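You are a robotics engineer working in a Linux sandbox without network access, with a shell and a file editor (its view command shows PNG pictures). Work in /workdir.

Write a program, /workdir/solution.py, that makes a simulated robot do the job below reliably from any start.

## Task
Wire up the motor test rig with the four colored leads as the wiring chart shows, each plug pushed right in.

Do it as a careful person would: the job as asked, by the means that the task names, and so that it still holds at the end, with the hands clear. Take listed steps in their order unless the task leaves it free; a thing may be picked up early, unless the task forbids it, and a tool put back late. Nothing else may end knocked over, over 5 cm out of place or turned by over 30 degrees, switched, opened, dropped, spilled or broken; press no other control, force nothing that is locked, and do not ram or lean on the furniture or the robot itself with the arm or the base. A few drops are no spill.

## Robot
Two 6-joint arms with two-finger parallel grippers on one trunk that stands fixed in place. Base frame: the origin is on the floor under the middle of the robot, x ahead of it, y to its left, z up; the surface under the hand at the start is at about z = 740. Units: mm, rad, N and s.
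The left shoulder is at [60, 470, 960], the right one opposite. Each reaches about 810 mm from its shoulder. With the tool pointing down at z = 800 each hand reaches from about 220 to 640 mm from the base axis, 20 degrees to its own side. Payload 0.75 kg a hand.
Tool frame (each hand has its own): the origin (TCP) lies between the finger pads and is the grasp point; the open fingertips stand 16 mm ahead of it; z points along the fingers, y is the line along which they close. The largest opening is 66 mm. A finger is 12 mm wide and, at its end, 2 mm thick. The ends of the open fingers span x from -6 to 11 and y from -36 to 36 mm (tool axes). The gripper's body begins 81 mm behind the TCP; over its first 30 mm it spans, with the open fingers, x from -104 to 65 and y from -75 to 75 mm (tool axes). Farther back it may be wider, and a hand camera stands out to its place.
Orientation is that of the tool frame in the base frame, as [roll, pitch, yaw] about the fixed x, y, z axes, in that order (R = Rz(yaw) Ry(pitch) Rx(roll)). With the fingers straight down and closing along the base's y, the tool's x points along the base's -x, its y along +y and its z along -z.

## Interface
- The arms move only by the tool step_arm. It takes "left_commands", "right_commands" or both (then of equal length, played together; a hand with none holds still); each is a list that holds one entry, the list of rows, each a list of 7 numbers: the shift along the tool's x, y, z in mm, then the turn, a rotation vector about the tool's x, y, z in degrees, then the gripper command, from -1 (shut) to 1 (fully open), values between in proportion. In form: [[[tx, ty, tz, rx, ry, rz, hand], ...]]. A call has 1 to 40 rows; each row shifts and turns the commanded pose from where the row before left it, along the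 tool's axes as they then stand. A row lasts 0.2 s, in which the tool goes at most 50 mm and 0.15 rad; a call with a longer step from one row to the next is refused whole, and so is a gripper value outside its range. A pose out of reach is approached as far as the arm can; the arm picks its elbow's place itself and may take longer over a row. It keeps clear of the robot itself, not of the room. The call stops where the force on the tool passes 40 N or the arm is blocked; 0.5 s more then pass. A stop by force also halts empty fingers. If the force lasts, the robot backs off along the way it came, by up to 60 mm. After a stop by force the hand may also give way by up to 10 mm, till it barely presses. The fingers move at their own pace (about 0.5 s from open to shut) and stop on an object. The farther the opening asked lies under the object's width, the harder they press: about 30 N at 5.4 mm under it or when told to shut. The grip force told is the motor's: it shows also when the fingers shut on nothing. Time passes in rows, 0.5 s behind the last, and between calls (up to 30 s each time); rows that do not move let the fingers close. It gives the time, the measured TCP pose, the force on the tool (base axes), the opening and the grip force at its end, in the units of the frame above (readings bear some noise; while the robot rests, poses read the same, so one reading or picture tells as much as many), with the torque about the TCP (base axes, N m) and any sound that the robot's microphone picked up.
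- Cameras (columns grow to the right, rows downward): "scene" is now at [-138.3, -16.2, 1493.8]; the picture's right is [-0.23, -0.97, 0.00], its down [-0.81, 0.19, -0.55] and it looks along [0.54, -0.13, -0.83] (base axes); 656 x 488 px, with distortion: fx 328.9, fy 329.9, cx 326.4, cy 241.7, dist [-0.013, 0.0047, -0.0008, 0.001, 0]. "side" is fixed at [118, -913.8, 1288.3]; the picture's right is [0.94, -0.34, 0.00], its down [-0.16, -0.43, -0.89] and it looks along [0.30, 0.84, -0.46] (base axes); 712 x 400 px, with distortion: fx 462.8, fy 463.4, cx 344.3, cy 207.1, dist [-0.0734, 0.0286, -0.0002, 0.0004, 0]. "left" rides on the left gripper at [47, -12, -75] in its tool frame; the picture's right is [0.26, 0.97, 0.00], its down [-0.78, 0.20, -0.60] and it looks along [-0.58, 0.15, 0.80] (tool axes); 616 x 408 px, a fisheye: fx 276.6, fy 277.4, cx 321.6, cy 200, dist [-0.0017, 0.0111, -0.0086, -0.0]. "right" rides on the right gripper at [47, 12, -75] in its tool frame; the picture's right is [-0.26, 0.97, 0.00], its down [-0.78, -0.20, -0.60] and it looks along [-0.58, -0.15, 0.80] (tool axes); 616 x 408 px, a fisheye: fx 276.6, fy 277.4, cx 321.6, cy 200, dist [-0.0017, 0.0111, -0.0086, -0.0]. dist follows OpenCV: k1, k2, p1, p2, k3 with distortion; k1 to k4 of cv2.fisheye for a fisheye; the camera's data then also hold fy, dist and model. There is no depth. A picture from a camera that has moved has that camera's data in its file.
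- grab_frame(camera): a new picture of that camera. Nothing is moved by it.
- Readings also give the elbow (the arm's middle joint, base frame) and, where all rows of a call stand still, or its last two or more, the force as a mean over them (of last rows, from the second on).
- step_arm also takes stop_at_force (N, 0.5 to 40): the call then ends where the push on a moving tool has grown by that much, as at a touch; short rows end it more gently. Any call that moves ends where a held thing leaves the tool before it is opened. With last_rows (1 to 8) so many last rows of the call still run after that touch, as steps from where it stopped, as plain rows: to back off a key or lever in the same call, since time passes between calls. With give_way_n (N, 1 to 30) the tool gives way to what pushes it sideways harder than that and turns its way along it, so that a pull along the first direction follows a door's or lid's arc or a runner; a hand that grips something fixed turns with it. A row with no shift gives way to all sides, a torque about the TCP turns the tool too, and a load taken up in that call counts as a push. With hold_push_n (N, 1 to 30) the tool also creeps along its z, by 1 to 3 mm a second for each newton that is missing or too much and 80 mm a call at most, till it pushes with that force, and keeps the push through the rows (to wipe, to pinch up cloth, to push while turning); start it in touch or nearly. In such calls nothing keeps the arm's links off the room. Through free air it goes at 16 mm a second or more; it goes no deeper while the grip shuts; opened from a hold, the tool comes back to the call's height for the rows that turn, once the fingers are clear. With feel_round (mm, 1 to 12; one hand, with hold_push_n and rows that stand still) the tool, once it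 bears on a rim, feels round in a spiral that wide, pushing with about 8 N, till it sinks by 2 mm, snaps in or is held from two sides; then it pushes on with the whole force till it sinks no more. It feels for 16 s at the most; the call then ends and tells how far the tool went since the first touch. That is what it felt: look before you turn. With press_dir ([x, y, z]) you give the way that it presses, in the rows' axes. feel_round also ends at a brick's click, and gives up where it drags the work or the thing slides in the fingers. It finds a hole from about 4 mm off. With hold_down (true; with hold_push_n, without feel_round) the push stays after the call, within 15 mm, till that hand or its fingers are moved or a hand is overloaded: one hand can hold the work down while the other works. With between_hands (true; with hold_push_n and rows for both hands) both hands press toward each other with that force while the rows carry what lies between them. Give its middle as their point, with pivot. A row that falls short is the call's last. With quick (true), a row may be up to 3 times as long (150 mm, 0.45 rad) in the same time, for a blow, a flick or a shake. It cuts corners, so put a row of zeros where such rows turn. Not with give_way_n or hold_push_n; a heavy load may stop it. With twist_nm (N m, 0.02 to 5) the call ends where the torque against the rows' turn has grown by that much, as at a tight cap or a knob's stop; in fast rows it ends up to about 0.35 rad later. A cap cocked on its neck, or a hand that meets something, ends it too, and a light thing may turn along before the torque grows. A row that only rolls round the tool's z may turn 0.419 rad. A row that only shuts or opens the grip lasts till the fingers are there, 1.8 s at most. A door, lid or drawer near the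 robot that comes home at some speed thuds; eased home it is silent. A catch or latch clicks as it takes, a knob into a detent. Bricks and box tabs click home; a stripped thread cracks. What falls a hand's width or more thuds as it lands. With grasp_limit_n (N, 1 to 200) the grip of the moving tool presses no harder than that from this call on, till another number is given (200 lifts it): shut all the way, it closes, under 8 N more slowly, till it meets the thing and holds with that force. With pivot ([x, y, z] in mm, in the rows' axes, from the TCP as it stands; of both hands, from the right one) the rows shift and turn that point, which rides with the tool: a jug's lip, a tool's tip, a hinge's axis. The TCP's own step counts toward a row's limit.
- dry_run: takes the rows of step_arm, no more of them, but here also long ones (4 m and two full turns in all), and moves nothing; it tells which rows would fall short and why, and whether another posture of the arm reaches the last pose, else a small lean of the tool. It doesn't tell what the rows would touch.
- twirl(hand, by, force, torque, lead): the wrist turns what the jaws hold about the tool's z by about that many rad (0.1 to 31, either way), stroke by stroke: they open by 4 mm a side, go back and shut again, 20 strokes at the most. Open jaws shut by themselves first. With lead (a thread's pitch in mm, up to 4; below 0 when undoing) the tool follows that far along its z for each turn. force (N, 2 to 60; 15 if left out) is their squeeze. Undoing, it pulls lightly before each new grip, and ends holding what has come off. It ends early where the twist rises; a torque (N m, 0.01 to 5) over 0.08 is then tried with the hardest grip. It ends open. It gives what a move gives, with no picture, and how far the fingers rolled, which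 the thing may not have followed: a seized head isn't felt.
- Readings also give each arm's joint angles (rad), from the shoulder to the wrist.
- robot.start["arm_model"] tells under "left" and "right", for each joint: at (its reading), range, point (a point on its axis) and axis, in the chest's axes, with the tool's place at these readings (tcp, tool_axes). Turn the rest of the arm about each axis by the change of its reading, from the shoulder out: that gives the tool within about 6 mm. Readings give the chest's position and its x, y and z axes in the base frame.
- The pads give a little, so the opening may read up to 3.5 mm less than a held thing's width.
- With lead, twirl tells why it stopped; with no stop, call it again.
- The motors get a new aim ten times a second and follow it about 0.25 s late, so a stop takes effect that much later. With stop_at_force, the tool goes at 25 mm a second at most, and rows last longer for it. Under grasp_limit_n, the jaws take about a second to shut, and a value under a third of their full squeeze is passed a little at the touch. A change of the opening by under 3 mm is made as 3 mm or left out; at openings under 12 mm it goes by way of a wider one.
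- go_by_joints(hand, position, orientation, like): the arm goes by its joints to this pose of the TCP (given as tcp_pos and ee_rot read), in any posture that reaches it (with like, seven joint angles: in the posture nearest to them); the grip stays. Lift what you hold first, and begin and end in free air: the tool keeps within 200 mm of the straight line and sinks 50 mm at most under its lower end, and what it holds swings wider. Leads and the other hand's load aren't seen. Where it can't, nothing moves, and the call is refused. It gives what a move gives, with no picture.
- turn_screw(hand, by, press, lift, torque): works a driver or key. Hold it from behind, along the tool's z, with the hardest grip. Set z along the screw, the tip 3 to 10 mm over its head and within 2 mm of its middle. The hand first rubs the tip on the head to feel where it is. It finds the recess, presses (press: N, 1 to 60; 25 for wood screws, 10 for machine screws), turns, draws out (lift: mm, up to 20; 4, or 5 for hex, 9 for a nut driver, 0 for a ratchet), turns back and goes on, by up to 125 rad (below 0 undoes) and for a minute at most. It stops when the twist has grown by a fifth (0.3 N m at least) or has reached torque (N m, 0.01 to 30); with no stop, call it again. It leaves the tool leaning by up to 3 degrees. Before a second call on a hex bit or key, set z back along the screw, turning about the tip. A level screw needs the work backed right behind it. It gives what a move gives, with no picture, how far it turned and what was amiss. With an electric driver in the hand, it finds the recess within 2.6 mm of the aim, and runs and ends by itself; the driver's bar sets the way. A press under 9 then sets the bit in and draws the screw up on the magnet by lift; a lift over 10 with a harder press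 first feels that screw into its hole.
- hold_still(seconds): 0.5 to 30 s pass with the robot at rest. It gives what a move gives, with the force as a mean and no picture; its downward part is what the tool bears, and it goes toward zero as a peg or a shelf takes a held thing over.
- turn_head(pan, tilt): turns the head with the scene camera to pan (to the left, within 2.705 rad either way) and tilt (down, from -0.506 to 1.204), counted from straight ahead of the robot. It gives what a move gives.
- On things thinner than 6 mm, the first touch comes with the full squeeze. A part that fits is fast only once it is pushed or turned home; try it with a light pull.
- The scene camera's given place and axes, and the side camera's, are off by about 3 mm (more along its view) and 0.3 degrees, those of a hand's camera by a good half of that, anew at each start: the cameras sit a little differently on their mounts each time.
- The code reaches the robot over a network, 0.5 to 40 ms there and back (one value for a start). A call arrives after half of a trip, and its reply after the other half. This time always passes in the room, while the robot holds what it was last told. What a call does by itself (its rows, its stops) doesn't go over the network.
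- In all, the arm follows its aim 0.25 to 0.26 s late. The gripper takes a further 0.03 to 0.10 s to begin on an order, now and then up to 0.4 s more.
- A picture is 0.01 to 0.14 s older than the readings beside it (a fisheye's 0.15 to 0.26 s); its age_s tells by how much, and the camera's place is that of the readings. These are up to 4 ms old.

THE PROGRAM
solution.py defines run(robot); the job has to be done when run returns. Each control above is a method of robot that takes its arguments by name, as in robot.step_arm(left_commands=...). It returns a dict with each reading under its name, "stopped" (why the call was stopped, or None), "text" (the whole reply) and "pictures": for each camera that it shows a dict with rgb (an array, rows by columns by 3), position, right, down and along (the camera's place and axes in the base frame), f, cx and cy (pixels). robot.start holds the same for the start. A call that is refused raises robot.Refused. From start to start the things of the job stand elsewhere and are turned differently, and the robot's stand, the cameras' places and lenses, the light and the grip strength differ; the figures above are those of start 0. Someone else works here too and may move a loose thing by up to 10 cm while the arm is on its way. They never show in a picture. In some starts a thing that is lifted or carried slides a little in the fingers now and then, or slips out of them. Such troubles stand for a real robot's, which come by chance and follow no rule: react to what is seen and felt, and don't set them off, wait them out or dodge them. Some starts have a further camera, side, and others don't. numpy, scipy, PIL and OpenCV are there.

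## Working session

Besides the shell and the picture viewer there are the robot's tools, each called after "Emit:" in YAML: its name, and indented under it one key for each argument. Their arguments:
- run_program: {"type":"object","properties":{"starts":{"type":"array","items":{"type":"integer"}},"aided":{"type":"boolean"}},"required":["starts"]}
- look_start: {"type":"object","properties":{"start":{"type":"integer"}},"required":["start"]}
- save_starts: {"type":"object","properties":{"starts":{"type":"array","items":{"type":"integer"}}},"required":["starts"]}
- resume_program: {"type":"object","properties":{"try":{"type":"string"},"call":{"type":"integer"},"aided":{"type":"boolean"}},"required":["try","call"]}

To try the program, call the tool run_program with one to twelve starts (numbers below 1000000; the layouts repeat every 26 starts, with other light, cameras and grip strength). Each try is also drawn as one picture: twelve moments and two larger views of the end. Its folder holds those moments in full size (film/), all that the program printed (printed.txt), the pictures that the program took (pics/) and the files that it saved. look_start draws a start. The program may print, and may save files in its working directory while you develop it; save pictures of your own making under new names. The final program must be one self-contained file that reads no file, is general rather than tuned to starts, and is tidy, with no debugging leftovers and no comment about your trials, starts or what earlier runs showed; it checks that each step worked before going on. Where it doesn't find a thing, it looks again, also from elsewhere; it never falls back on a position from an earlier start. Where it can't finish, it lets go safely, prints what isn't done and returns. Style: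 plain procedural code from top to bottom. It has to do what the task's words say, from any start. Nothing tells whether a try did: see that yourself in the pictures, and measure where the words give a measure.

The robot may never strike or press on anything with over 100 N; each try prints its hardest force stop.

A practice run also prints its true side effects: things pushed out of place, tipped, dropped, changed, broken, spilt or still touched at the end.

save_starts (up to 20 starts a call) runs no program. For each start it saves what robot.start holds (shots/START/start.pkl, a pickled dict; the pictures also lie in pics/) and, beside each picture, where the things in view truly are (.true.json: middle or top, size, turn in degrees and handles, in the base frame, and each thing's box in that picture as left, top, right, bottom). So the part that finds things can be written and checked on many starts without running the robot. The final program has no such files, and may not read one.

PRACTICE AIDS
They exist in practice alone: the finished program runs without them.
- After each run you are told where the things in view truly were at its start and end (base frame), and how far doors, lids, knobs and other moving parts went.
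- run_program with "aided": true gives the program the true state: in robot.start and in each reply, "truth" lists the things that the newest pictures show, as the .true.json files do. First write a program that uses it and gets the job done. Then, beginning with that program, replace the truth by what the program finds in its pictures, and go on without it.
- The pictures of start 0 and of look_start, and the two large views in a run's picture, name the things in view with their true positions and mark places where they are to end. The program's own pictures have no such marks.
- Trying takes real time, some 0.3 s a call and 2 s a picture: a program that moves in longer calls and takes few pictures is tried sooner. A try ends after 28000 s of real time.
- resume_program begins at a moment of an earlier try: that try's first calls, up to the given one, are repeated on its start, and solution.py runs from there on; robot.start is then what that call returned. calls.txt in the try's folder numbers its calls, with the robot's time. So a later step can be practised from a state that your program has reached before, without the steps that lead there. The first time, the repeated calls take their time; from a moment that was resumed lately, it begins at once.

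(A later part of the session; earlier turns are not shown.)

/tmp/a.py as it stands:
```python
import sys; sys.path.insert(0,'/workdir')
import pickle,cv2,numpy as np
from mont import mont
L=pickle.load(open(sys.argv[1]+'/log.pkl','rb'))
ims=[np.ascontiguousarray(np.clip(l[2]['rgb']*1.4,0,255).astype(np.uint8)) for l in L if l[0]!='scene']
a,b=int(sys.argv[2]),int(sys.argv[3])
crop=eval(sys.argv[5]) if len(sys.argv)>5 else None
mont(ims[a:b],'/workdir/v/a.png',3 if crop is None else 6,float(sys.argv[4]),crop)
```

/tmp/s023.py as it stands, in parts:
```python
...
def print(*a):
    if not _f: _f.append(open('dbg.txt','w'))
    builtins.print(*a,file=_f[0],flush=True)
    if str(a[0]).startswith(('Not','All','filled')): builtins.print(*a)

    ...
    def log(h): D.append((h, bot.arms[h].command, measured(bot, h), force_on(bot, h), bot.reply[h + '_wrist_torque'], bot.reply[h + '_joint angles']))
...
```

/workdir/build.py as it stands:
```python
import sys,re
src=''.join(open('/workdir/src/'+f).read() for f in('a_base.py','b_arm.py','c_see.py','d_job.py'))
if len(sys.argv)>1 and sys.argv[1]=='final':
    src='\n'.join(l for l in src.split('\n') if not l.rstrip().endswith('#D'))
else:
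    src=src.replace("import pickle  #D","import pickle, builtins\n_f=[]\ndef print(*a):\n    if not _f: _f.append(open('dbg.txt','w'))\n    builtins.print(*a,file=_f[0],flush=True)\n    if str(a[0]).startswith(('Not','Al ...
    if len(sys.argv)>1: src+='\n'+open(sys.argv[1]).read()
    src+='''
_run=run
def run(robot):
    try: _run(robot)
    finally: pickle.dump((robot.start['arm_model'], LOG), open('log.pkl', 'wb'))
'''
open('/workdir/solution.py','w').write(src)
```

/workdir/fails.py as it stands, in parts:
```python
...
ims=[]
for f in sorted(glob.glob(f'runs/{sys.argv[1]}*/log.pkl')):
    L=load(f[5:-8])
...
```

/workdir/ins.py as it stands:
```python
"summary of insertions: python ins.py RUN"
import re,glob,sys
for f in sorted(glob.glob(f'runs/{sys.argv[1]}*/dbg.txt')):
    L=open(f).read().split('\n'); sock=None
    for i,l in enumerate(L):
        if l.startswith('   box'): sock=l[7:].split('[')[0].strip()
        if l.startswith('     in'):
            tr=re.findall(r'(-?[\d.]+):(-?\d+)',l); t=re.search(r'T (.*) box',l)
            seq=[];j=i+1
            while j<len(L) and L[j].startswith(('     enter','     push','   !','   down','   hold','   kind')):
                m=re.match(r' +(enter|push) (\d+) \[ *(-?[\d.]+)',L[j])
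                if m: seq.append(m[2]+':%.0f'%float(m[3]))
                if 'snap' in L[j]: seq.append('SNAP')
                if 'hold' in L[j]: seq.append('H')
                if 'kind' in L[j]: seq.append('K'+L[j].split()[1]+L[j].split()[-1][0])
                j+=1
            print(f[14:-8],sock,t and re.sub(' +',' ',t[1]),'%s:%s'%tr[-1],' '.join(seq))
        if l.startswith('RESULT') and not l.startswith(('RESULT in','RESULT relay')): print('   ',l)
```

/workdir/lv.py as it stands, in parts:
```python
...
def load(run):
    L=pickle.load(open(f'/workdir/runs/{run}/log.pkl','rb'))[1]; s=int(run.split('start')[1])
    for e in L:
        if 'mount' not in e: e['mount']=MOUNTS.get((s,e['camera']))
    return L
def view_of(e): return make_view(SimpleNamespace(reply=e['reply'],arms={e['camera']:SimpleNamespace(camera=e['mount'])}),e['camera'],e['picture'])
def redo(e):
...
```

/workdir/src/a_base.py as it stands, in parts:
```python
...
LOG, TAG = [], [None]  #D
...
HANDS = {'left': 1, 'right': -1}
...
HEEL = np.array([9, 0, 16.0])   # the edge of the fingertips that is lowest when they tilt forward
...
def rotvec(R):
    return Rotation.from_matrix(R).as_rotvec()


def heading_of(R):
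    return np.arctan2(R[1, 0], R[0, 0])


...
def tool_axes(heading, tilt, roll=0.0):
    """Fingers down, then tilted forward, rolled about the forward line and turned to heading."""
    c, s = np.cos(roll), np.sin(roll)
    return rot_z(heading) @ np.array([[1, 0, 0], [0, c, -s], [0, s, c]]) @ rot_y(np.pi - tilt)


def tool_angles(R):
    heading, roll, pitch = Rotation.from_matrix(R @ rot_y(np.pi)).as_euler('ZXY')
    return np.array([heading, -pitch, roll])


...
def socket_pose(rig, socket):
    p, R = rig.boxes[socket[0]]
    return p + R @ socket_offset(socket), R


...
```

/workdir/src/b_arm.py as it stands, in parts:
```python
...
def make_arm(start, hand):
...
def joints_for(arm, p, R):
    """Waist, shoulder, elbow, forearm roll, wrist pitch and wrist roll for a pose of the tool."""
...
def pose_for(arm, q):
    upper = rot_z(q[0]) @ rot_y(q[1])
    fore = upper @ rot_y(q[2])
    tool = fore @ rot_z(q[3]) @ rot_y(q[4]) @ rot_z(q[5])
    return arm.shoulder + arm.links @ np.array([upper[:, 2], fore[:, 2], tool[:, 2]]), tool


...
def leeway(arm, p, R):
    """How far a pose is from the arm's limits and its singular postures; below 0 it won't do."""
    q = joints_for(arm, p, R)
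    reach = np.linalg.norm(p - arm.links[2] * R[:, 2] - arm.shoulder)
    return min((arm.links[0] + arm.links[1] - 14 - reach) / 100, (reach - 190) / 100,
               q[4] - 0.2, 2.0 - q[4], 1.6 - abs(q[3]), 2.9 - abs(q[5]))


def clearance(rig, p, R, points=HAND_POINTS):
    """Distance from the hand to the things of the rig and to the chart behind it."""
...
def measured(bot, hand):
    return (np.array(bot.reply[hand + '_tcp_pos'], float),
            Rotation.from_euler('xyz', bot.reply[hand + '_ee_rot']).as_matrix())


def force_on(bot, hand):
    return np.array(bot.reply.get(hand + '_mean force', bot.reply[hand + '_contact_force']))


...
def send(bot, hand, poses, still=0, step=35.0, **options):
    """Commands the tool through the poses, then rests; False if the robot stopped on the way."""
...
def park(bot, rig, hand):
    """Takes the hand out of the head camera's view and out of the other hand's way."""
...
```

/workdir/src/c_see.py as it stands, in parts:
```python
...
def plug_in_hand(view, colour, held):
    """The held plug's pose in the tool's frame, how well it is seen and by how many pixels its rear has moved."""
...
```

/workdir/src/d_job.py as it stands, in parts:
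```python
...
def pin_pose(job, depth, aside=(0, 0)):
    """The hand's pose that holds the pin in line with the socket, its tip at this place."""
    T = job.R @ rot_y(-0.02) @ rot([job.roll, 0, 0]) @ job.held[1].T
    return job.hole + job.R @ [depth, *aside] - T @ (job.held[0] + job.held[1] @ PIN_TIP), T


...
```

```bash
cd /workdir && python ins.py 032 | grep K; grep -h -A8 "kind 2" runs/032*/dbg.txt | grep -E "kind|push" | sed -E 's/ +/ /g' | cut -c1-150
```

```text
0 OUT B [11. 0.5 0.5] y-1 p-1 12.1:-3 K2r H 2:13 4:14 6:15 8:16 SNAP 10:20
0 M1 [10.9 0.4 -0.6] y-1 p-3 10.4:-11 K3r 2:10 4:10 6:10 8:11 10:12 12:12 14:13 17:14 20:16 23:22
0 M2 [ 4.8 0.3 -0.6] y-1 p-3 6.4:-5 K1r 2:7 4:8 6:10 8:12 10:12 12:14 14:14 17:17 20:20 23:26
1 IN+ [6.1 0.4 0. ] y0 p0 4.6:-5 K2l H 2:5 4:9 6:12 8:14 SNAP 10:19
1 + [ 6.9 0.6 -0.5] y0 p1 4.9:-7 K3l 2:5 4:7 6:10 8:12 SNAP 10:17
1 OUT B [ 6.8 -0.3 0. ] y0 p2 5.6:-7 K0r H 2:7 4:10 6:11 8:11 10:11 12:11 14:11 17:12 20:16 23:22
13 IN+ [ 6. -0.1 -0.1] y1 p-4 4.7:-5 K3l H 2:5 4:6 6:10 8:11 10:12 12:15 14:18 17:24
19 IN+ [13. 0.5 0. ] y1 p0 11.2:-12 K2l H 2:12 4:13 SNAP 6:17
19 + [6. 0.7 0. ] y1 p2 3.2:-7 K3l 2:5 4:8 6:9 8:10 10:10 12:11 SNAP 14:15
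2 OUT B [ 5.2 -0.6 0.1] y0 p4 2.8:-8 K3r H 2:3 4:3 6:4 8:5 10:7 12:10 14:11 17:12 SNAP 20:19
2 M1 [ 4.7 -0.3 -0.5] y-1 p1 5.2:-8 K0r 2:6 4:11 6:12 8:14 10:14 12:14 SNAP 14:18
2 IN+ [ 5. 0. -0.6] y0 p-3 4.2:-6 K1l H 2:6 4:9 6:11 8:12 10:12 12:13 14:14 SNAP 17:18
21 M1 [1.3 1.1 0. ] y-1 p0 3.9:-6 K3r 2:6 4:8 6:13 8:15 10:16 12:17 SNAP 14:21
21 OUT B [4.1 0.1 0.1] y-1 p4 6.4:-8 K0r H 2:7 4:7 6:7 8:7 10:7 12:9 14:14
3 OUT B [5.7 0.5 0. ] y0 p0 3.7:-5 K1r H 2:9 4:10 6:10 8:11 10:13 SNAP 12:16
4 M1 [ 4.9 -0.8 -0.5] y-1 p1 4.2:-5 K1r 2:4 4:5 6:10 8:12 10:12 12:15 SNAP 14:17
4 OUT B [13.4 -0.2 0. ] y0 p0 11.8:-10 K2r H 2:13 4:13 6:13 SNAP 8:18
4 IN+ [ 3.4 -0.2 -0.6] y1 p-3 2.9:-5 K3l H 2:4 4:4 6:10 8:12 10:13 SNAP 12:18
4 + [5.3 1.1 0. ] y-1 p2 5.3:-5 K0r 2:6 4:6 6:7 8:11 10:14 12:15 SNAP 14:19
5 IN+ [ 5.6 -0.4 -0. ] y0 p-2 3.5:-6 K3l H 2:4 4:5 6:8 8:11 10:13 SNAP 12:16
5 + [ 5.1 0.1 -0.5] y1 p-1 5.3:-7 K0l 2:8 4:11 6:13 8:16 SNAP 10:18
5 - [ 5.3 0.3 -0. ] y1 p-2 7.4:-6 K1l 2:8 4:10 6:13 8:13 10:15 12:16 14:17 17:20 SNAP 20:23
6 OUT B [ 6.2 -0.3 -0.5] y0 p1 5.5:-5 K3r H 2:6 4:6 6:10 8:11 10:12 12:12 SNAP 14:17
6 M1 [ 1.1 0.9 -0. ] y-2 p-2 3.1:-6 K0r 2:6 4:8 6:12 8:14 10:14 12:14 14:16 SNAP 17:19
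7 OUT B [6. 0.4 0. ] y-1 p0 4.5:-5 K1r H 2:8 4:9 6:11 8:12 10:12 SNAP 12:16
9 OUT B [ 4.6 0.2 -0.4] y0 p3 2.8:-5 K0r H 2:4 4:4 6:5 8:8 10:10 12:10 14:11 17:11 20:11 SNAP 23:20
9 IN+ [5.4 0.4 0. ] y1 p0 6.6:-5 K1l H 2:12 4:12 6:14 8:15 10:17 SNAP 12:20
9 + [ 5.7 -0.3 -0.5] y2 p1 2.9:-5 K2l 2:5 4:9 6:11 8:14 10:16
 kind 2 OUT B right
 push 2 [13.1 0.2 -0.5] [-1.5 2.6 0.1] T [12. 0.5 -0.5] y-1 p-1 box[584 -95]0
 push 4 [14.2 -0.1 -0.1] [-3.4 1.8 -0.8] T [13. 0.5 -0.5] y-1 p-1 box[584 -95]0
 push 6 [14.8 0. -0.2] [-7.1 0.6 -1.4] T [14. 0.5 -0. ] y-1 p-2 box[584 -95]0
 push 8 [15.7 0.1 -0.2] [-9.6 -0.3 -3.7] T [15. 0.5 0.5] y-1 p-1 box[584 -95]0
 push 10 [19.9 -0.2 0.2] [-5.6 3. -5.3] T [19. 0. 0.5] y0 p-1 box[584 -95]0
 kind 2 IN+ left
 push 2 [ 4.8 -0.1 -2. ] [-7.7 6.6 -4.4] T [ 5.1 -0.1 0.5] y-1 p1 box[534 -88]-3
 push 4 [ 9. 0.3 -0.2] [-0.7 0.4 -7.5] T [10. 0.6 0. ] y-2 p0 box[534 -88]-3
 push 6 [12.4 0.2 -0.1] [-7.2 5.7 -7.7] T [13.1 0.3 0. ] y-1 p0 box[534 -88]-3
 push 8 [14.3 -0.2 -1.2] [-7.2 1.7 -4.6] T [15.1 0.4 0.5] y-1 p1 box[534 -88]-3
 push 10 [18.8 0.4 0.3] [-9. 3.5 -9. ] T [17.8 -0.2 -0.5] y0 p-1 box[534 -88]-4
 kind 2 IN+ left
 push 2 [12. 0.7 -0.5] [-6.3 2.2 -1.2] T [14. 0. 0.5] y0 p1 box[599 102]0
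 push 4 [12.6 0.6 -0.6] [-7.7 1. -1.2] T [14. 0. 0.5] y0 p1 box[599 102]0
 push 6 [17.1 1. 0.9] [-4.4 0.9 -5.3] T [19. 0. -0.5] y0 p-1 box[599 102]0
 kind 2 OUT B right
 push 2 [12.8 -0.1 -0.5] [-6.9 -1.5 2.6] T [14.4 -0.2 0.5] y0 p1 box[560 -88]2
 push 4 [12.9 -0.2 -0.5] [-7. 0.4 2.6] T [14.4 -0.2 0.5] y0 p1 box[560 -88]2
 push 6 [13.4 -0.5 -0.2] [-8.3 -0.1 -1.5] T [14.4 -0.2 0.5] y0 p1 box[560 -88]2
 push 8 [17.7 -0.4 0.5] [-6.9 1.3 -1.2] T [18.4 -0.4 -0.5] y0 p-1 box[560 -88]2
 kind 2 + left
 push 2 [ 5.3 -1.4 1.3] [ 2. -0.5 -2.5] T [ 7.7 -0.6 0. ] y1 p0 box[515 250]-7
 push 4 [ 8.7 -1.9 2.6] [-1. 1.5 -4.6] T [11.7 -0.1 -0. ] y1 p-2 box[515 250]-7
 push 6 [11. -2.5 1.2] [-5.2 0.7 -1.8] T [12.3 0.8 -0.5] y0 p-1 box[516 249]-6
 push 8 [13.5 -4.7 1.6] [-7. -0.4 -1.6] T [14. 0.8 0.5] y-1 p-1 box[516 248]-5
 push 10 [16. -7.4 1.8] [-8.9 -2.3 -3.3] T [14.8 -0.3 -0.5] y-2 p-1 box[517 247]-4
```

```bash
cd /workdir && cat > strained.py <<'E'
from lv import *
for s in (9,13,19):
    model,L=pickle.load(open(f'runs/032_start{s}/log.pkl','rb'))
    start=dict(arm_model=model); start['chest axes']=np.eye(3); start['chest position']=L[0]['reply']['chest position']
    boxes=None
    for i,e in enumerate(L):
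        t=e['tag']
        if t[0]=='survey' and t[1]: boxes=t[1]; filled=t[2]
        if t[0]=='socket' and t[6]==14 and L[i+1]['tag'][0]!='socket':
            v,o=redo(e); arm=make_arm(start,e['camera']); rig=SimpleNamespace(boxes=boxes or L[i+1]['tag'][1],filled=filled if boxes else [])
            job=SimpleNamespace(hole=o[1][0],R=o[1][1],held=o[0][0],roll=0)
            job.roll=tool_angles(job.R.T@v['tool'][1])[2]
            p0,R0=socket_pose(rig,t[2])
            print(s,i,t[2],e['camera'],p0,round(np.degrees(heading_of(R0))),'hand sees',job.hole-p0,np.degrees(rotvec(R0.T@job.R)),'roll %.2f'%job.roll)
            for d in (-70,-20,10,18):
                p,T=pin_pose(job,d); q=joints_for(arm,p,T); Q=R0@job.R.T
                print('   ',d,'leeway %.2f'%leeway(arm,p,T),np.round(q,2).tolist(),'clear %.1f'%clearance(rig,p,T),'consistent %.1f'%clearance(rig,p0+Q@(p-job.hole),Q@T),'tilt %.2f'%tool_angles(job.R.T@T)[1])
E
python strained.py; grep -h -E "^ plan" runs/032_start{9,13,19}/dbg.txt
```

```text
9 14 ('motor', 'M1') right [ 450.1 -132.8  780. ] -14 hand sees [16.6 -4.5  2.3] [-1.5 -1.7  0.5] roll -0.00
    -70 leeway 0.63 [1.05, 0.79, 1.51, -0.59, 0.83, 1.67] clear 52.7 consistent 59.2 tilt 0.41
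    -20 leeway 0.63 [0.95, 0.83, 1.42, -0.58, 0.83, 1.55] clear 32.2 consistent 38.1 tilt 0.41
    10 leeway 0.63 [0.89, 0.86, 1.36, -0.56, 0.83, 1.47] clear 2.2 consistent 19.5 tilt 0.41
    18 leeway 0.63 [0.87, 0.87, 1.34, -0.56, 0.83, 1.45] clear -5.8 consistent 11.5 tilt 0.41
9 20 ('motor', 'M1') right [ 450.  -132.8  780. ] -14 hand sees [17.  -4.4  2.2] [-1.6 -1.7  0.2] roll 0.00
    -70 leeway 0.62 [1.06, 0.79, 1.53, -0.65, 0.82, 1.75] clear 55.7 consistent 63.0 tilt 0.44
    -20 leeway 0.60 [0.96, 0.83, 1.45, -0.64, 0.8, 1.63] clear 31.7 consistent 40.2 tilt 0.44
    10 leeway 0.60 [0.9, 0.86, 1.39, -0.62, 0.8, 1.55] clear 1.7 consistent 19.3 tilt 0.44
    18 leeway 0.60 [0.88, 0.87, 1.37, -0.62, 0.8, 1.53] clear -6.3 consistent 11.3 tilt 0.44
13 27 ('supply', '+') left [464.2 133.2 780. ] 5 hand sees [15.6  8.5  5.3] [ 3.1 -1.8  0.2] roll -0.01
    -70 leeway 0.53 [-1.06, 0.72, 1.67, 0.88, 0.73, -1.82] clear 79.9 consistent 94.9 tilt 0.55
    -20 leeway 0.51 [-0.96, 0.77, 1.57, 0.86, 0.71, -1.68] clear 30.8 consistent 46.4 tilt 0.55
    10 leeway 0.50 [-0.9, 0.81, 1.49, 0.83, 0.7, -1.59] clear 3.1 consistent 17.6 tilt 0.55
    18 leeway 0.50 [-0.88, 0.82, 1.47, 0.82, 0.7, -1.56] clear -4.9 consistent 10.1 tilt 0.55
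 plan right [362.  -30.  745.5] -30 tilt 0.45 False OUT B 0 1.0
 plan right [ 318.  -114.   745.5] -30 tilt 0.45 False M1 0 0.5
 plan right [ 324.  -118.   745.5] -30 tilt 0.45 False M1 0 0.5
 plan left [356.  150.  745.5] -30 tilt 0.35 False IN+ 0 2.8
 plan left [334.   44.  745.5] -20 tilt 0.62 False + 0.3 2.3
 plan left [352.  -14.  745.5] 20 tilt 0.45 False IN+ 0 1.2
 plan left [352.   92.  745.5] 20 tilt 0.62 False + 0 1.9
 plan left [358.  102.  745.5] 30 tilt 0.62 False + 0 1.9
 plan left [378.8 120.5 745.5] 26 tilt 0.62 False + 0 1.9
 plan right [478.  -80.  745.5] 40 tilt 0.45 False M1 0 0.6
 plan left [446.  148.  745.5] 10 tilt 0.45 False IN+ 0 2.2
 plan left [448.  244.  745.5] 0 tilt 0.55 False + 0.3 3.1
 plan right [462.  -90.  745.5] 40 tilt 0.45 False M1 0 0.9
 plan right [460.  -90.  745.5] 40 tilt 0.45 False M1 0 1.0Traceback (most recent call last):
  File "/workdir/strained.py", line 9, in <module>
    if t[0]=='socket' and t[6]==14 and L[i+1]['tag'][0]!='socket':
                                       ~^^^^^
IndexError: list index out of range
```

```bash
cd /workdir && cat > heldstat.py <<'E'
from lv import *
from aim import true_error
import re
for f in sorted(glob.glob(f'runs/{sys.argv[1]}*/log.pkl')):
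    L=load(f[5:-8]); D=open(f[:-7]+'dbg.txt').read().split('\n')
    G=[(D[i-1],l) for i,l in enumerate(D) if l.startswith('   grip') and any(x.startswith('   socket') for x in D[i:i+5])]
    k=0
    for i,e in enumerate(L):
        t=e['tag']
        if t[0]=='socket' and L[i-1]['tag'][0]=='box':
            h=plug_in_hand(view_of(e),t[1],t[5])[0]
            g=G[k] if k<len(G) else ('',''); k+=1
            print(f[14:-8],i,t[1][:3],'heel prior',(HEEL-t[5][0])@t[5][1],'seen',(HEEL-h[0])@h[1],'dpitch %.0f'%-np.degrees(rotvec(t[5][1].T@h[1]))[1],re.sub(' +',' ',g[0][8:]),'|',re.sub(' +',' ',re.findall(r'\[.*?\]',g[1])[1]) if g[1] else '')
E
python heldstat.py 032; grep -n -A12 -B12 "opening: 0.0\|opening 0" runs/032_start1/calls.txt | head -5; head -c 1500 runs/032_start1/calls.txt
```

```text
0 5 blu heel prior [-7.6  0.  -4.7] seen [-7.5  0.2 -4.1] dpitch -0 [1.3 1.3 1.7] -1.5 [-4.6 -5. 6.3] 2.5 | [ 0.1 -1.4 0.8]
0 20 blu heel prior [-9.7  0.  -4.4] seen [-10.8   0.1  -3.3] dpitch 3 [ 2.2 0.2 -0.7] -4.0 [ 0.6 -1.8 9.4] 2.3 | [-3.1 0.2 1.1]
0 33 yel heel prior [-7.   0.  -1.8] seen [-9.   0.5 -1.4] dpitch 2 [0.7 0.2 1.6] -1.5 [-4. -4.2 5.1] 1.9 | [1.3 0.9 3.7]
1 5 red heel prior [-8.7  0.  -4.9] seen [-8.   0.1 -4.8] dpitch 0 [ 1. -0.9 -1.4] -4.0 [-0.5 -0.8 6.8] 2.1 | [-0.9 1.7 0.6]
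1 14 red heel prior [-7.6 -0.1 -4.2] seen [-5.5 -0.2 -4.5] dpitch -1 [0.5 1.1 0.9] -1.5 [-3.8 -3. 9.1] 3.1 | [0.5 0. 1.3]
1 22 red heel prior [-8.5  0.  -4.2] seen [-12.1  -0.2  -4.2] dpitch 1 [ 0.5 -1.2 -1.1] -6.5 [ 1.9 -7.3 9.5] 2.4 | [ 0.1 -0.5 1.3]
1 31 blu heel prior [-7.   0.1 -1.8] seen [-6.2  0.  -1.7] dpitch -0 [0.1 0.3 1.6] -1.5 [-6.9 -3.7 13.2] 2.3 | [ 1.8 -0.9 3.7]
1 42 blu heel prior [-9.7 -0.  -4.3] seen [-8.2  0.1 -4.3] dpitch -2 [-0.2 -0.9 1.2] -1.5 [-4.9 -3.8 11.7] 2.3 | [-1.6 -1.5 1.2]
13 5 red heel prior [-9.1 -0.  -4.8] seen [-9.1 -0.3 -4.2] dpitch 5 [-0.3 -0.8 -0.9] -4.0 [-1.1 -1.8 6.7] 2.0 | [-0.6 2.4 0.7]
13 24 red heel prior [-9.6  0.   0.9] seen [-10.7   0.    1.1] dpitch 2 [-0.4 -0.5 -2. ] -4.0 [-3.8 7.8 5.6] 2.4 | [ 1.2 -2.7 6.4]
13 34 red heel prior [-8.4  0.   0. ] seen [-9.8 -0.2  0.3] dpitch 3 [ 1. -1.2 -2.4] -6.5 [-5.8 9.4 7.8] 2.5 | [ 1.5 -2.6 5.6]
19 5 blu heel prior [-6.5 -0.  -5. ] seen [-14.5   0.1  -3. ] dpitch 15 [ 0.5 3.3 11.5] 1.0 [-17.3 -12.9 20.6] 16.8 | [ 1.1 -1.5 0.5]
19 11 red heel prior [-7.5  0.1 -5. ] seen [-7.3  0.  -4.6] dpitch 1 [ 1.5 -0.8 -0. ] -4.0 [-0.8 1.4 6.5] 2.1 | [-0.1 2.2 0.5]
19 20 red heel prior [-6.3 -0.1 -1.7] seen [-6.7 -0.1 -1.8] dpitch 0 [ 1.8 -0.6 -0.6] -4.0 [-5.9 1.5 14.5] 2.7 | [ 0.6 -0.8 3.8]
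19 35 blu heel prior [-5.2 -0.   2.1] seen [-3.8 -0.2  2.1] dpitch -2 [1.2 1.1 2.2] -1.5 [-9. -8.2 10.6] 2.4 | [1.5 1.3 7.6]
19 41 blu heel prior [-6.1 -0.  -0.1] seen [-5.   0.6  1.4] dpitch 16 [-0.3 1.8 10.3] 3.5 [-14.6 -13.8 19.5] 12.2 | [1. 1.6 5.4]
2 6 blu heel prior [-7.3  0.  -4.1] seen [-6.5  0.1 -3.8] dpitch -1 [-0.1 1.3 0.6] -4.0 [-6.9 -5.4 8.9] 2.5 | [ 1.6 -0.6 1.4]
2 15 blu heel prior [-6.4  0.1 -4.3] seen [-4.3 -0.1 -4.2] dpitch -1 [1.4 1.6 1.4] -1.5 [-7.5 -6.7 8.5] 2.4 | [ 1.1 -0.8 1.2]
2 24 red heel prior [-5.8  0.  -1.2] seen [-7.1 -0.  -0.7] dpitch 2 [ 1.3 -0.9 0.2] -1.5 [-2.3 2.1 5.5] 2.3 | [ 1.6 -0.1 4.3]
2 33 red heel prior [-6.7 -0.  -4.9] seen [-4.2  0.5 -5.2] dpitch -3 [ 1.4 -2.4 2.2] -4.0 [-4.7 4.4 7.6] 2.5 | [0.5 0.1 0.6]
21 9 blu heel prior [-5.1 -0.  -3.1] seen [-8.   0.4 -2.8] dpitch 0 [ 1.2 2. -1.1] -4.0 [-7.7 -4.2 9.8] 2.5 | [ 2.2 -0.5 2.4]
21 21 blu heel prior [-8.7 -0.1 -5.2] seen [-8.8  0.3 -4.9] dpitch -2 [ 1.3 1.2 -0.8] -4.0 [-2.5 -1.1 12.4] 2.0 | [-1. -1.4 0.3]
21 36 blu heel prior [-12.4   0.1  -2.4] seen [-20.3   0.2  -3.2] dpitch -1 [-1.2 -0.2 -8.5] -9.0 [1.6 3.3 6. ] 1.7 | [-2.1 -0.1 3.1]
21 44 blu heel prior [-7.9  0.1 -2.1] seen [-9.7  1.3 -0.7] dpitch 10 [ 1.3 -0.2 -3.2] -6.5 [-8.2 -6.3 11.3] 2.2 | [1.4 2.4 3.5]
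3 5 blu heel prior [-8.4 -0.  -4.8] seen [-7.   0.4 -4.2] dpitch 3 [ 0.3 0.4 -0.6] -4.0 [ -7.4 -13.7 6.6] 1.2 | [0.4 1.2 0.7]
3 22 red heel prior [-8.  -0.1 -1.7] seen [-14.6  -0.7  -2.3] dpitch -3 [ 0.6 -1. -4.3] -9.0 [-6. 10.5 7.7] 1.8 | [ 0.7 -2.6 3.9]
3 30 blu heel prior [-7.3 -0.1 -2.8] seen [-6.5 -0.2 -2.6] dpitch 1 [ 1. 1.9 -0.8] -4.0 [ -7.8 -13.3 6.3] 1.6 | [0.3 1.1 2.7]
3 45 blu heel prior [-7.  -0.1 -2.9] seen [-13.2   0.9  -3.5] dpitch -11 [ 0.3 1.7 -0.1] -4.0 [-7.5 -7. 8.9] 2.3 | [ 1.7 -1.4 2.6]
4 5 blu heel prior [-7.5  0.1 -4.8] seen [-8.4 -0.2 -4.4] dpitch 2 [ 1.3 1.7 -1.6] -6.5 [-1.3 -1.4 10.3] 2.8 | [-0.5 -0.2 0.7]
4 14 blu heel prior [-7.4 -0.1 -3.3] seen [-7.2 -0.2 -3.4] dpitch -2 [-0. -0.8 0.7] -1.5 [-7. -6.8 7.8] 2.5 | [1.4 1.2 2.2]
4 24 red heel prior [-10.3   0.1  -5.4] seen [-9.7  0.1 -4.6] dpitch 2 [ 0.4 -0.7 1. ] -1.5 [-4.1 5.7 11.2] 3.0 | [-1.6 0.8 0.1]
4 39 red heel prior [-2.8 -0.   1.7] seen [-2.7  0.3  2.1] dpitch 1 [1.1 2.1 1.3] -4.0 [-7. -7.1 9.6] 3.0 | [2.6 3.1 7.2]
5 5 red heel prior [-8.4  0.  -5.1] seen [-6.9  0.2 -5.1] dpitch 1 [ 1.3 -2.6 0.5] -4.0 [-1. 0.3 12.5] 2.2 | [-0.9 1.8 0.4]
5 20 red heel prior [-6.5 -0.1 -1.4] seen [-9.1 -0.4 -1.1] dpitch 0 [ 1.2 -0.3 0.4] -4.0 [-6.3 8.4 11.1] 3.2 | [ 0.8 -1.5 4.1]
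5 36 blu heel prior [-9.6  0.1 -3.3] seen [-8.   0.4 -3.2] dpitch -1 [-0.4 0.2 0.4] -1.5 [-1. -0.1 5.6] 2.4 | [-0.3 -0.1 2.2]
5 47 bla heel prior [-7.9 -0.  -4.2] seen [-10.3  -0.3  -3.6] dpitch 4 [ 1.2 -2.5 -0.1] -6.5 [-4.5 7.8 6.2] 2.6 | [0.1 0.1 1.3]
6 5 blu heel prior [-8.4 -0.1 -4.4] seen [-8.3  0.2 -4.1] dpitch 3 [ 0.4 0.2 -0.4] -4.0 [-5.7 -6. 9. ] 2.2 | [ 0.2 -1.8 1.1]
6 17 blu heel prior [-6.7  0.1 -3. ] seen [-8.9  0.6 -2.5] dpitch 2 [ 0.4 0.1 -0.1] -1.5 [-4.4 -2.8 5.9] 1.8 | [ 1.6 -1. 2.5]
6 26 yel heel prior [-8.8 -0.1 -5.3] seen [-7.   0.3 -5. ] dpitch 3 [ 0.5 0.9 -1.3] -4.0 [1.4 6.6 9. ] 2.2 | [-0.5 -0.2 0.2]
7 5 blu heel prior [-10.    0.1  -5.1] seen [-7.5 -0.2 -5.1] dpitch -3 [0.1 0.8 3.2] -1.5 [-6.3 -3.7 10.2] 2.9 | [-1. -1. 0.4]
7 20 blu heel prior [-8.8  0.  -2.7] seen [-9.2  0.5 -2.8] dpitch -1 [-0. 1.4 2.9] 1.0 [-6.9 -2.5 6.9] 1.9 | [1.3 1.3 2.8]
7 37 blu heel prior [-7.2 -0.  -2.9] seen [-2.5 -0.1 -3.4] dpitch -5 [1.7 1.5 5.1] 1.0 [-6. -3.5 7.7] 2.7 | [ 1.3 -1. 2.6]
9 5 blu heel prior [-9.1  0.  -5.4] seen [-7.5 -0.  -4.6] dpitch 3 [ 0.9 1.6 -1. ] -4.0 [ 0.1 4.2 11. ] 1.3 | [-1.3 -1.8 0.1]
9 14 blu heel prior [-9.5 -0.  -3.3] seen [-8.6  0.3 -2.6] dpitch 4 [ 0.1 0.8 -1.7] -4.0 [-4.6 -7.3 5.5] 2.2 | [0.1 0.5 2.2]
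9 20 blu heel prior [-8.5 -0.  -4.4] seen [-8.2 -0.1 -4.4] dpitch 2 [ 0.4 1.9 -1.5] -4.0 [-2.5 0.7 9.9] 2.8 | [ 0.5 -1.4 1.1]
9 26 red heel prior [-5.3  0.   2.1] seen [-2.9 -0.1  2.1] dpitch -0 [0.1 0.3 3.2] 1.0 [-5. 6.2 7.2] 2.6 | [ 3. -1.9 7.6]
9 35 red heel prior [-6.7 -0.  -0.1] seen [-5.6 -0.   0.2] dpitch 4 [ 0.9 -1.5 -0.2] -4.0 [-1.4 0.9 6.5] 2.8 | [ 0.5 -0.8 5.4]
1 2.8 s step_arm
2 4.3 s step_arm
3 5.4 s turn_head
4 6.5 s hold_still
5 6.5 s grab_frame
6 19.6 s step_arm
7 20.7 s hold_still
8 20.7 s grab_frame
9 22.3 s step_arm
10 23.3 s hold_still
11 23.4 s grab_frame
12 24.5 s step_arm
13 25.5 s hold_still
14 25.5 s grab_frame
15 26.4 s step_arm
16 27.6 s step_arm
17 28.7 s step_arm
18 29.9 s step_arm
19 31.0 s step_arm
20 32.1 s step_arm
21 33.1 s step_arm
22 34.6 s step_arm
23 35.8 s step_arm
24 37.1 s step_arm
25 38.1 s hold_still
26 38.2 s grab_frame
27 40.1 s step_arm
28 40.9 s step_arm
29 41.6 s step_arm
30 42.6 s hold_still
31 42.7 s grab_frame
32 44.0 s step_arm
33 44.7 s step_arm
34 45.7 s hold_still
35 45.8 s grab_frame
36 46.6 s step_arm
37 47.4 s step_arm
38 48.4 s hold_still
39 48.4 s grab_frame
40 49.3 s step_arm
41 50.6 s step_arm
42 51.7 s step_arm
43 52.9 s step_arm
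44 54.1 s step_arm
45 55.3 s step_arm
46 56.4 s step_arm
47 57.5 s step_arm
48 60.7 s step_arm
49 61.7 s step_arm
50 62.6 s step_arm
51 63.4 s step_arm
52 64.5 s step_arm
53 65.6 s step_arm
54 67.0 s step_arm
55 68.3 s step_arm
56 69.5 s step_arm
57 70.6 s step_arm
58 71.7 s step_arm
59 73.1 s step_arm
60 75.0 s step_arm
61 77.0 s step_arm
62 79.5 s step_arm
63 82.1 s step_arm
64 86.2 s step_arm
65 90.4 s step_arm
66 94.5 s step_arm
67 95.3 s step_arm
68 97.0 s step_arm
69 100.2 s step_arm
70 101.7 s step_arm
71 102.8 s step_arm
72 104.0 s step_arm
73 105.0 s hold_still
74 105.0 s grab_frame
75 109.1 s step_arm
76 110.2 s hold_still
77 110.2 s grab_frame
7
```

```bash
cd /workdir
cp -r src src_032; cp exp/a.py exp/a032.py
cat > exp/fr.py <<'E'
def _go(robot):
    bot = SimpleNamespace(robot=robot, reply=robot.start, pan=None, snaps=0, pops=0, arms={hand: make_arm(robot.start, hand) for hand in HANDS})
    for hand, arm in bot.arms.items(): arm.command = measured(bot, hand)
    rig = SimpleNamespace(boxes={})
    for hand in HANDS: park(bot, rig, hand)
    seed = int(abs(robot.start['left_tcp_pos'][0]) * 10); rng = np.random.default_rng(seed)
    hand = ('left', 'right')[int(abs(robot.start['left_tcp_pos'][1]) * 10) % 2]; arm = bot.arms[hand]; s = HANDS[hand]
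    amp = np.array([14, 48, 24, 16, 16, 18]) * 1e-3
    for k, (x, y, tilt) in enumerate(((300, 400, 0.1), (320, 200, 0.3), (380, 100, 0.45), (380, -60, 0.45), (360, -130, 0.5), (400, 280, 0.5))):
        p, R = np.array([x, s * y, 830.]), tool_axes(0, tilt)
        if leeway(arm, p, R) < 0.2: continue
        send(bot, hand, [(p, R)], still=2); q0 = joints_for(arm, p, R)
        seq = list(np.arange(0, 7) / 6) + list(np.arange(5, -7, -1) / 6) + list(np.arange(-5, 7) / 6) + [-1, -1, 1, 1, 0.3, -0.7, 0.7]
        for i, u in enumerate(seq):
            c = q0 + amp * u - [0, 0.008, 0, 0, 0, 0]
            send(bot, hand, [pose_for(arm, c)], still=0 if i != 32 and i != 34 else 10, step=20)
            LOG.append((hand, k, i, c, joints_for(arm, *measured(bot, hand)), np.array(bot.reply[hand + '_joint angles']), force_on(bot, hand), np.array(bot.reply[hand + '_wrist_torque']), bot.reply['t']))
    park(bot, rig, hand)
run = _go
E
python build.py exp/fr.py
```

```text
(no output)
```

Emit:
run_program:
  starts: [0,1,2,3]

```text
start 0: the program ran to its end; ended at 115 s after 120 calls; force stops 0; side effects: none; picture: runs/033_start0/film.png
truly, at the start (base frame, mm): red lead middle [295.0, -43.0, 744.0]; red plug middle [400.0, 11.0, 745.0], turned -85.0 degrees; red plug middle [407.0, -79.0, 745.0], turned -85.0 degrees; black lead middle [343.0, -412.0, 743.0]; black plug middle [441.0, -349.0, 745.0], turned -80.0 degrees; black plug middle [458.0, -437.0, 745.0], turned -80.0 degrees; yellow lead middle [312.0, 26.0, 743.0]; yellow plug middle [426.0, 53.0, 745.0], turned -99.0 degrees; yellow plug middle [412.0, -36.0, 745.0], turned -99.0 degrees; blue lead middle [359.0, -179.0, 743.0]; blue plug middle [459.0, -117.0, 745.0], turned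 -81.0 degrees; blue plug middle [473.0, -206.0, 745.0], turned -81.0 degrees; bench supply middle [590.0, 99.0, 796.0], turned -89.0 degrees; speed controller middle [584.0, -95.0, 789.0], turned -90.0 degrees; motor stand middle [630.0, -294.0, 806.0], turned -84.0 degrees; distance sensor middle [468.0, 375.0, 763.0], turned -90.0 degrees
truly, at the end (base frame, mm): red lead middle [295.0, -43.0, 744.0]; red plug middle [400.0, 11.0, 745.0], turned -85.0 degrees; red plug middle [407.0, -79.0, 745.0], turned -85.0 degrees; black lead middle [343.0, -412.0, 743.0]; black plug middle [441.0, -349.0, 745.0], turned -80.0 degrees; black plug middle [458.0, -437.0, 745.0], turned -80.0 degrees; yellow lead middle [312.0, 26.0, 743.0]; yellow plug middle [426.0, 53.0, 745.0], turned -99.0 degrees; yellow plug middle [412.0, -36.0, 745.0], turned -99.0 degrees; blue lead middle [359.0, -179.0, 743.0]; blue plug middle [459.0, -117.0, 745.0], turned -81.0 degrees; blue plug middle [473.0, -206.0, 745.0], turned -81.0 degrees; rover controller middle [339.0, 403.0, 749.0], turned -98.0 degrees; gear motor middle [338.0, 498.0, 751.0], turned -175.0 degrees; distance sensor middle [468.0, 375.0, 763.0], turned -90.0 degrees; lithium cell middle [474.0, 432.0, 755.0], turned -90.0 degrees

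start 1: the program ran to its end; ended at 115 s after 120 calls; force stops 0; side effects: none; picture: runs/033_start1/film.png
truly, at the start (base frame, mm): red lead middle [283.0, -22.0, 743.0]; red plug middle [373.0, 52.0, 745.0], turned -73.0 degrees; red plug middle [399.0, -34.0, 745.0], turned -73.0 degrees; black lead middle [298.0, -318.0, 743.0]; black plug middle [406.0, -272.0, 745.0], turned -89.0 degrees; black plug middle [406.0, -362.0, 745.0], turned -89.0 degrees; yellow lead middle [287.0, 221.0, 743.0]; yellow plug middle [404.0, 234.0, 745.0], turned -106.0 degrees; yellow plug middle [379.0, 148.0, 745.0], turned -106.0 degrees; blue lead middle [262.0, -165.0, 743.0]; blue plug middle [379.0, -151.0, 745.0], turned -106.0 degrees; blue plug middle [354.0, -238.0, 745.0], turned -106.0 degrees; bench supply middle [519.0, 104.0, 796.0], turned -91.0 degrees; speed controller middle [534.0, -88.0, 789.0], turned -93.0 degrees; motor stand middle [555.0, -300.0, 806.0], turned -93.0 degrees; distance sensor middle [418.0, 375.0, 763.0], turned -90.0 degrees
truly, at the end (base frame, mm): red lead middle [283.0, -22.0, 743.0]; red plug middle [373.0, 52.0, 745.0], turned -73.0 degrees; red plug middle [399.0, -34.0, 745.0], turned -73.0 degrees; black lead middle [298.0, -318.0, 743.0]; black plug middle [406.0, -272.0, 745.0], turned -89.0 degrees; black plug middle [406.0, -362.0, 745.0], turned -89.0 degrees; yellow lead middle [287.0, 221.0, 743.0]; yellow plug middle [404.0, 234.0, 745.0], turned -106.0 degrees; yellow plug middle [379.0, 148.0, 745.0], turned -106.0 degrees; blue lead middle [262.0, -165.0, 743.0]; blue plug middle [379.0, -151.0, 745.0], turned -106.0 degrees; blue plug middle [354.0, -238.0, 745.0], turned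 -106.0 degrees; rover controller middle [289.0, 403.0, 749.0], turned -98.0 degrees; gear motor middle [288.0, 498.0, 751.0], turned -175.0 degrees; distance sensor middle [418.0, 375.0, 763.0], turned -90.0 degrees; lithium cell middle [424.0, 432.0, 755.0], turned -90.0 degrees

start 2: the program ran to its end; ended at 115 s after 120 calls; force stops 0; side effects: none; picture: runs/033_start2/film.png
truly, at the start (base frame, mm): red lead middle [267.0, 127.0, 743.0]; red plug middle [383.0, 112.0, 745.0], turned -120.0 degrees; red plug middle [338.0, 34.0, 745.0], turned -120.0 degrees; black lead middle [359.0, -348.0, 743.0]; black plug middle [429.0, -253.0, 745.0], turned -59.0 degrees; black plug middle [476.0, -331.0, 745.0], turned -59.0 degrees; yellow lead middle [304.0, 310.0, 743.0]; yellow plug middle [420.0, 297.0, 745.0], turned -119.0 degrees; yellow plug middle [377.0, 218.0, 745.0], turned -119.0 degrees; blue lead middle [314.0, -152.0, 743.0]; blue plug middle [401.0, -73.0, 745.0], turned -70.0 degrees; blue plug middle [431.0, -157.0, 745.0], turned -70.0 degrees; speed controller middle [532.0, -7.0, 789.0], turned -91.0 degrees; bench supply middle [569.0, 204.0, 796.0], turned -67.0 degrees; motor stand middle [568.0, -216.0, 806.0], turned -103.0 degrees; distance sensor middle [418.0, 475.0, 763.0], turned -90.0 degrees
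truly, at the end (base frame, mm): red lead middle [267.0, 127.0, 743.0]; red plug middle [383.0, 112.0, 745.0], turned -120.0 degrees; red plug middle [338.0, 34.0, 745.0], turned -120.0 degrees; black lead middle [359.0, -348.0, 743.0]; black plug middle [429.0, -253.0, 745.0], turned -59.0 degrees; black plug middle [476.0, -331.0, 745.0], turned -59.0 degrees; yellow lead middle [304.0, 310.0, 743.0]; yellow plug middle [420.0, 297.0, 745.0], turned -119.0 degrees; yellow plug middle [377.0, 218.0, 745.0], turned -119.0 degrees; blue lead middle [314.0, -152.0, 743.0]; blue plug middle [401.0, -73.0, 745.0], turned -70.0 degrees; blue plug middle [431.0, -157.0, 745.0], turned -70.0 degrees; rover controller middle [289.0, 503.0, 749.0], turned -98.0 degrees; distance sensor middle [418.0, 475.0, 763.0], turned -90.0 degrees; red thumb nut middle [434.0, -608.0, 837.0], turned -90.0 degrees; lithium cell middle [424.0, 532.0, 755.0], turned -90.0 degrees
truly, parts that move: motor pinion turns from 0 (shut) to 360 (open) degrees: 0 at the start, 0 to 0 on the way, 0 at the end

start 3: the program ran to its end; ended at 113 s after 120 calls; force stops 0; side effects: none; picture: runs/033_start3/film.png
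truly, at the start (base frame, mm): red lead middle [324.0, 43.0, 744.0]; red plug middle [431.0, 90.0, 745.0], turned -88.0 degrees; red plug middle [433.0, 0.0, 745.0], turned -89.0 degrees; black lead middle [260.0, -199.0, 743.0]; black plug middle [376.0, -218.0, 745.0], turned -122.0 degrees; black plug middle [328.0, -294.0, 745.0], turned -122.0 degrees; yellow lead middle [316.0, 277.0, 743.0]; yellow plug middle [432.0, 259.0, 745.0], turned -121.0 degrees; yellow plug middle [385.0, 182.0, 745.0], turned -121.0 degrees; blue lead middle [309.0, 15.0, 743.0]; blue plug middle [422.0, 51.0, 745.0], turned -91.0 degrees; blue plug middle [412.0, -39.0, 745.0], turned -97.0 degrees; bench supply middle [569.0, 198.0, 796.0], turned -85.0 degrees; speed controller middle [563.0, 3.0, 789.0], turned -89.0 degrees; distance sensor middle [418.0, 475.0, 763.0], turned -90.0 degrees; motor stand middle [544.0, -236.0, 806.0], turned -116.0 degrees
truly, at the end (base frame, mm): red lead middle [324.0, 43.0, 744.0]; red plug middle [431.0, 90.0, 745.0], turned -88.0 degrees; red plug middle [433.0, 0.0, 745.0], turned -89.0 degrees; black lead middle [260.0, -199.0, 743.0]; black plug middle [376.0, -218.0, 745.0], turned -122.0 degrees; black plug middle [328.0, -294.0, 745.0], turned -122.0 degrees; yellow lead middle [316.0, 277.0, 743.0]; yellow plug middle [432.0, 259.0, 745.0], turned -121.0 degrees; yellow plug middle [385.0, 182.0, 745.0], turned -121.0 degrees; blue lead middle [309.0, 15.0, 743.0]; blue plug middle [422.0, 51.0, 745.0], turned -91.0 degrees; blue plug middle [412.0, -39.0, 745.0], turned -97.0 degrees; rover controller middle [289.0, 503.0, 749.0], turned -98.0 degrees; distance sensor middle [418.0, 475.0, 763.0], turned -90.0 degrees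; red thumb nut middle [434.0, -608.0, 837.0], turned -90.0 degrees; lithium cell middle [424.0, 532.0, 755.0], turned -90.0 degrees
truly, parts that move: motor pinion turns from 0 (shut) to 360 (open) degrees: 0 at the start, 0 to 0 on the way, 0 at the end
```

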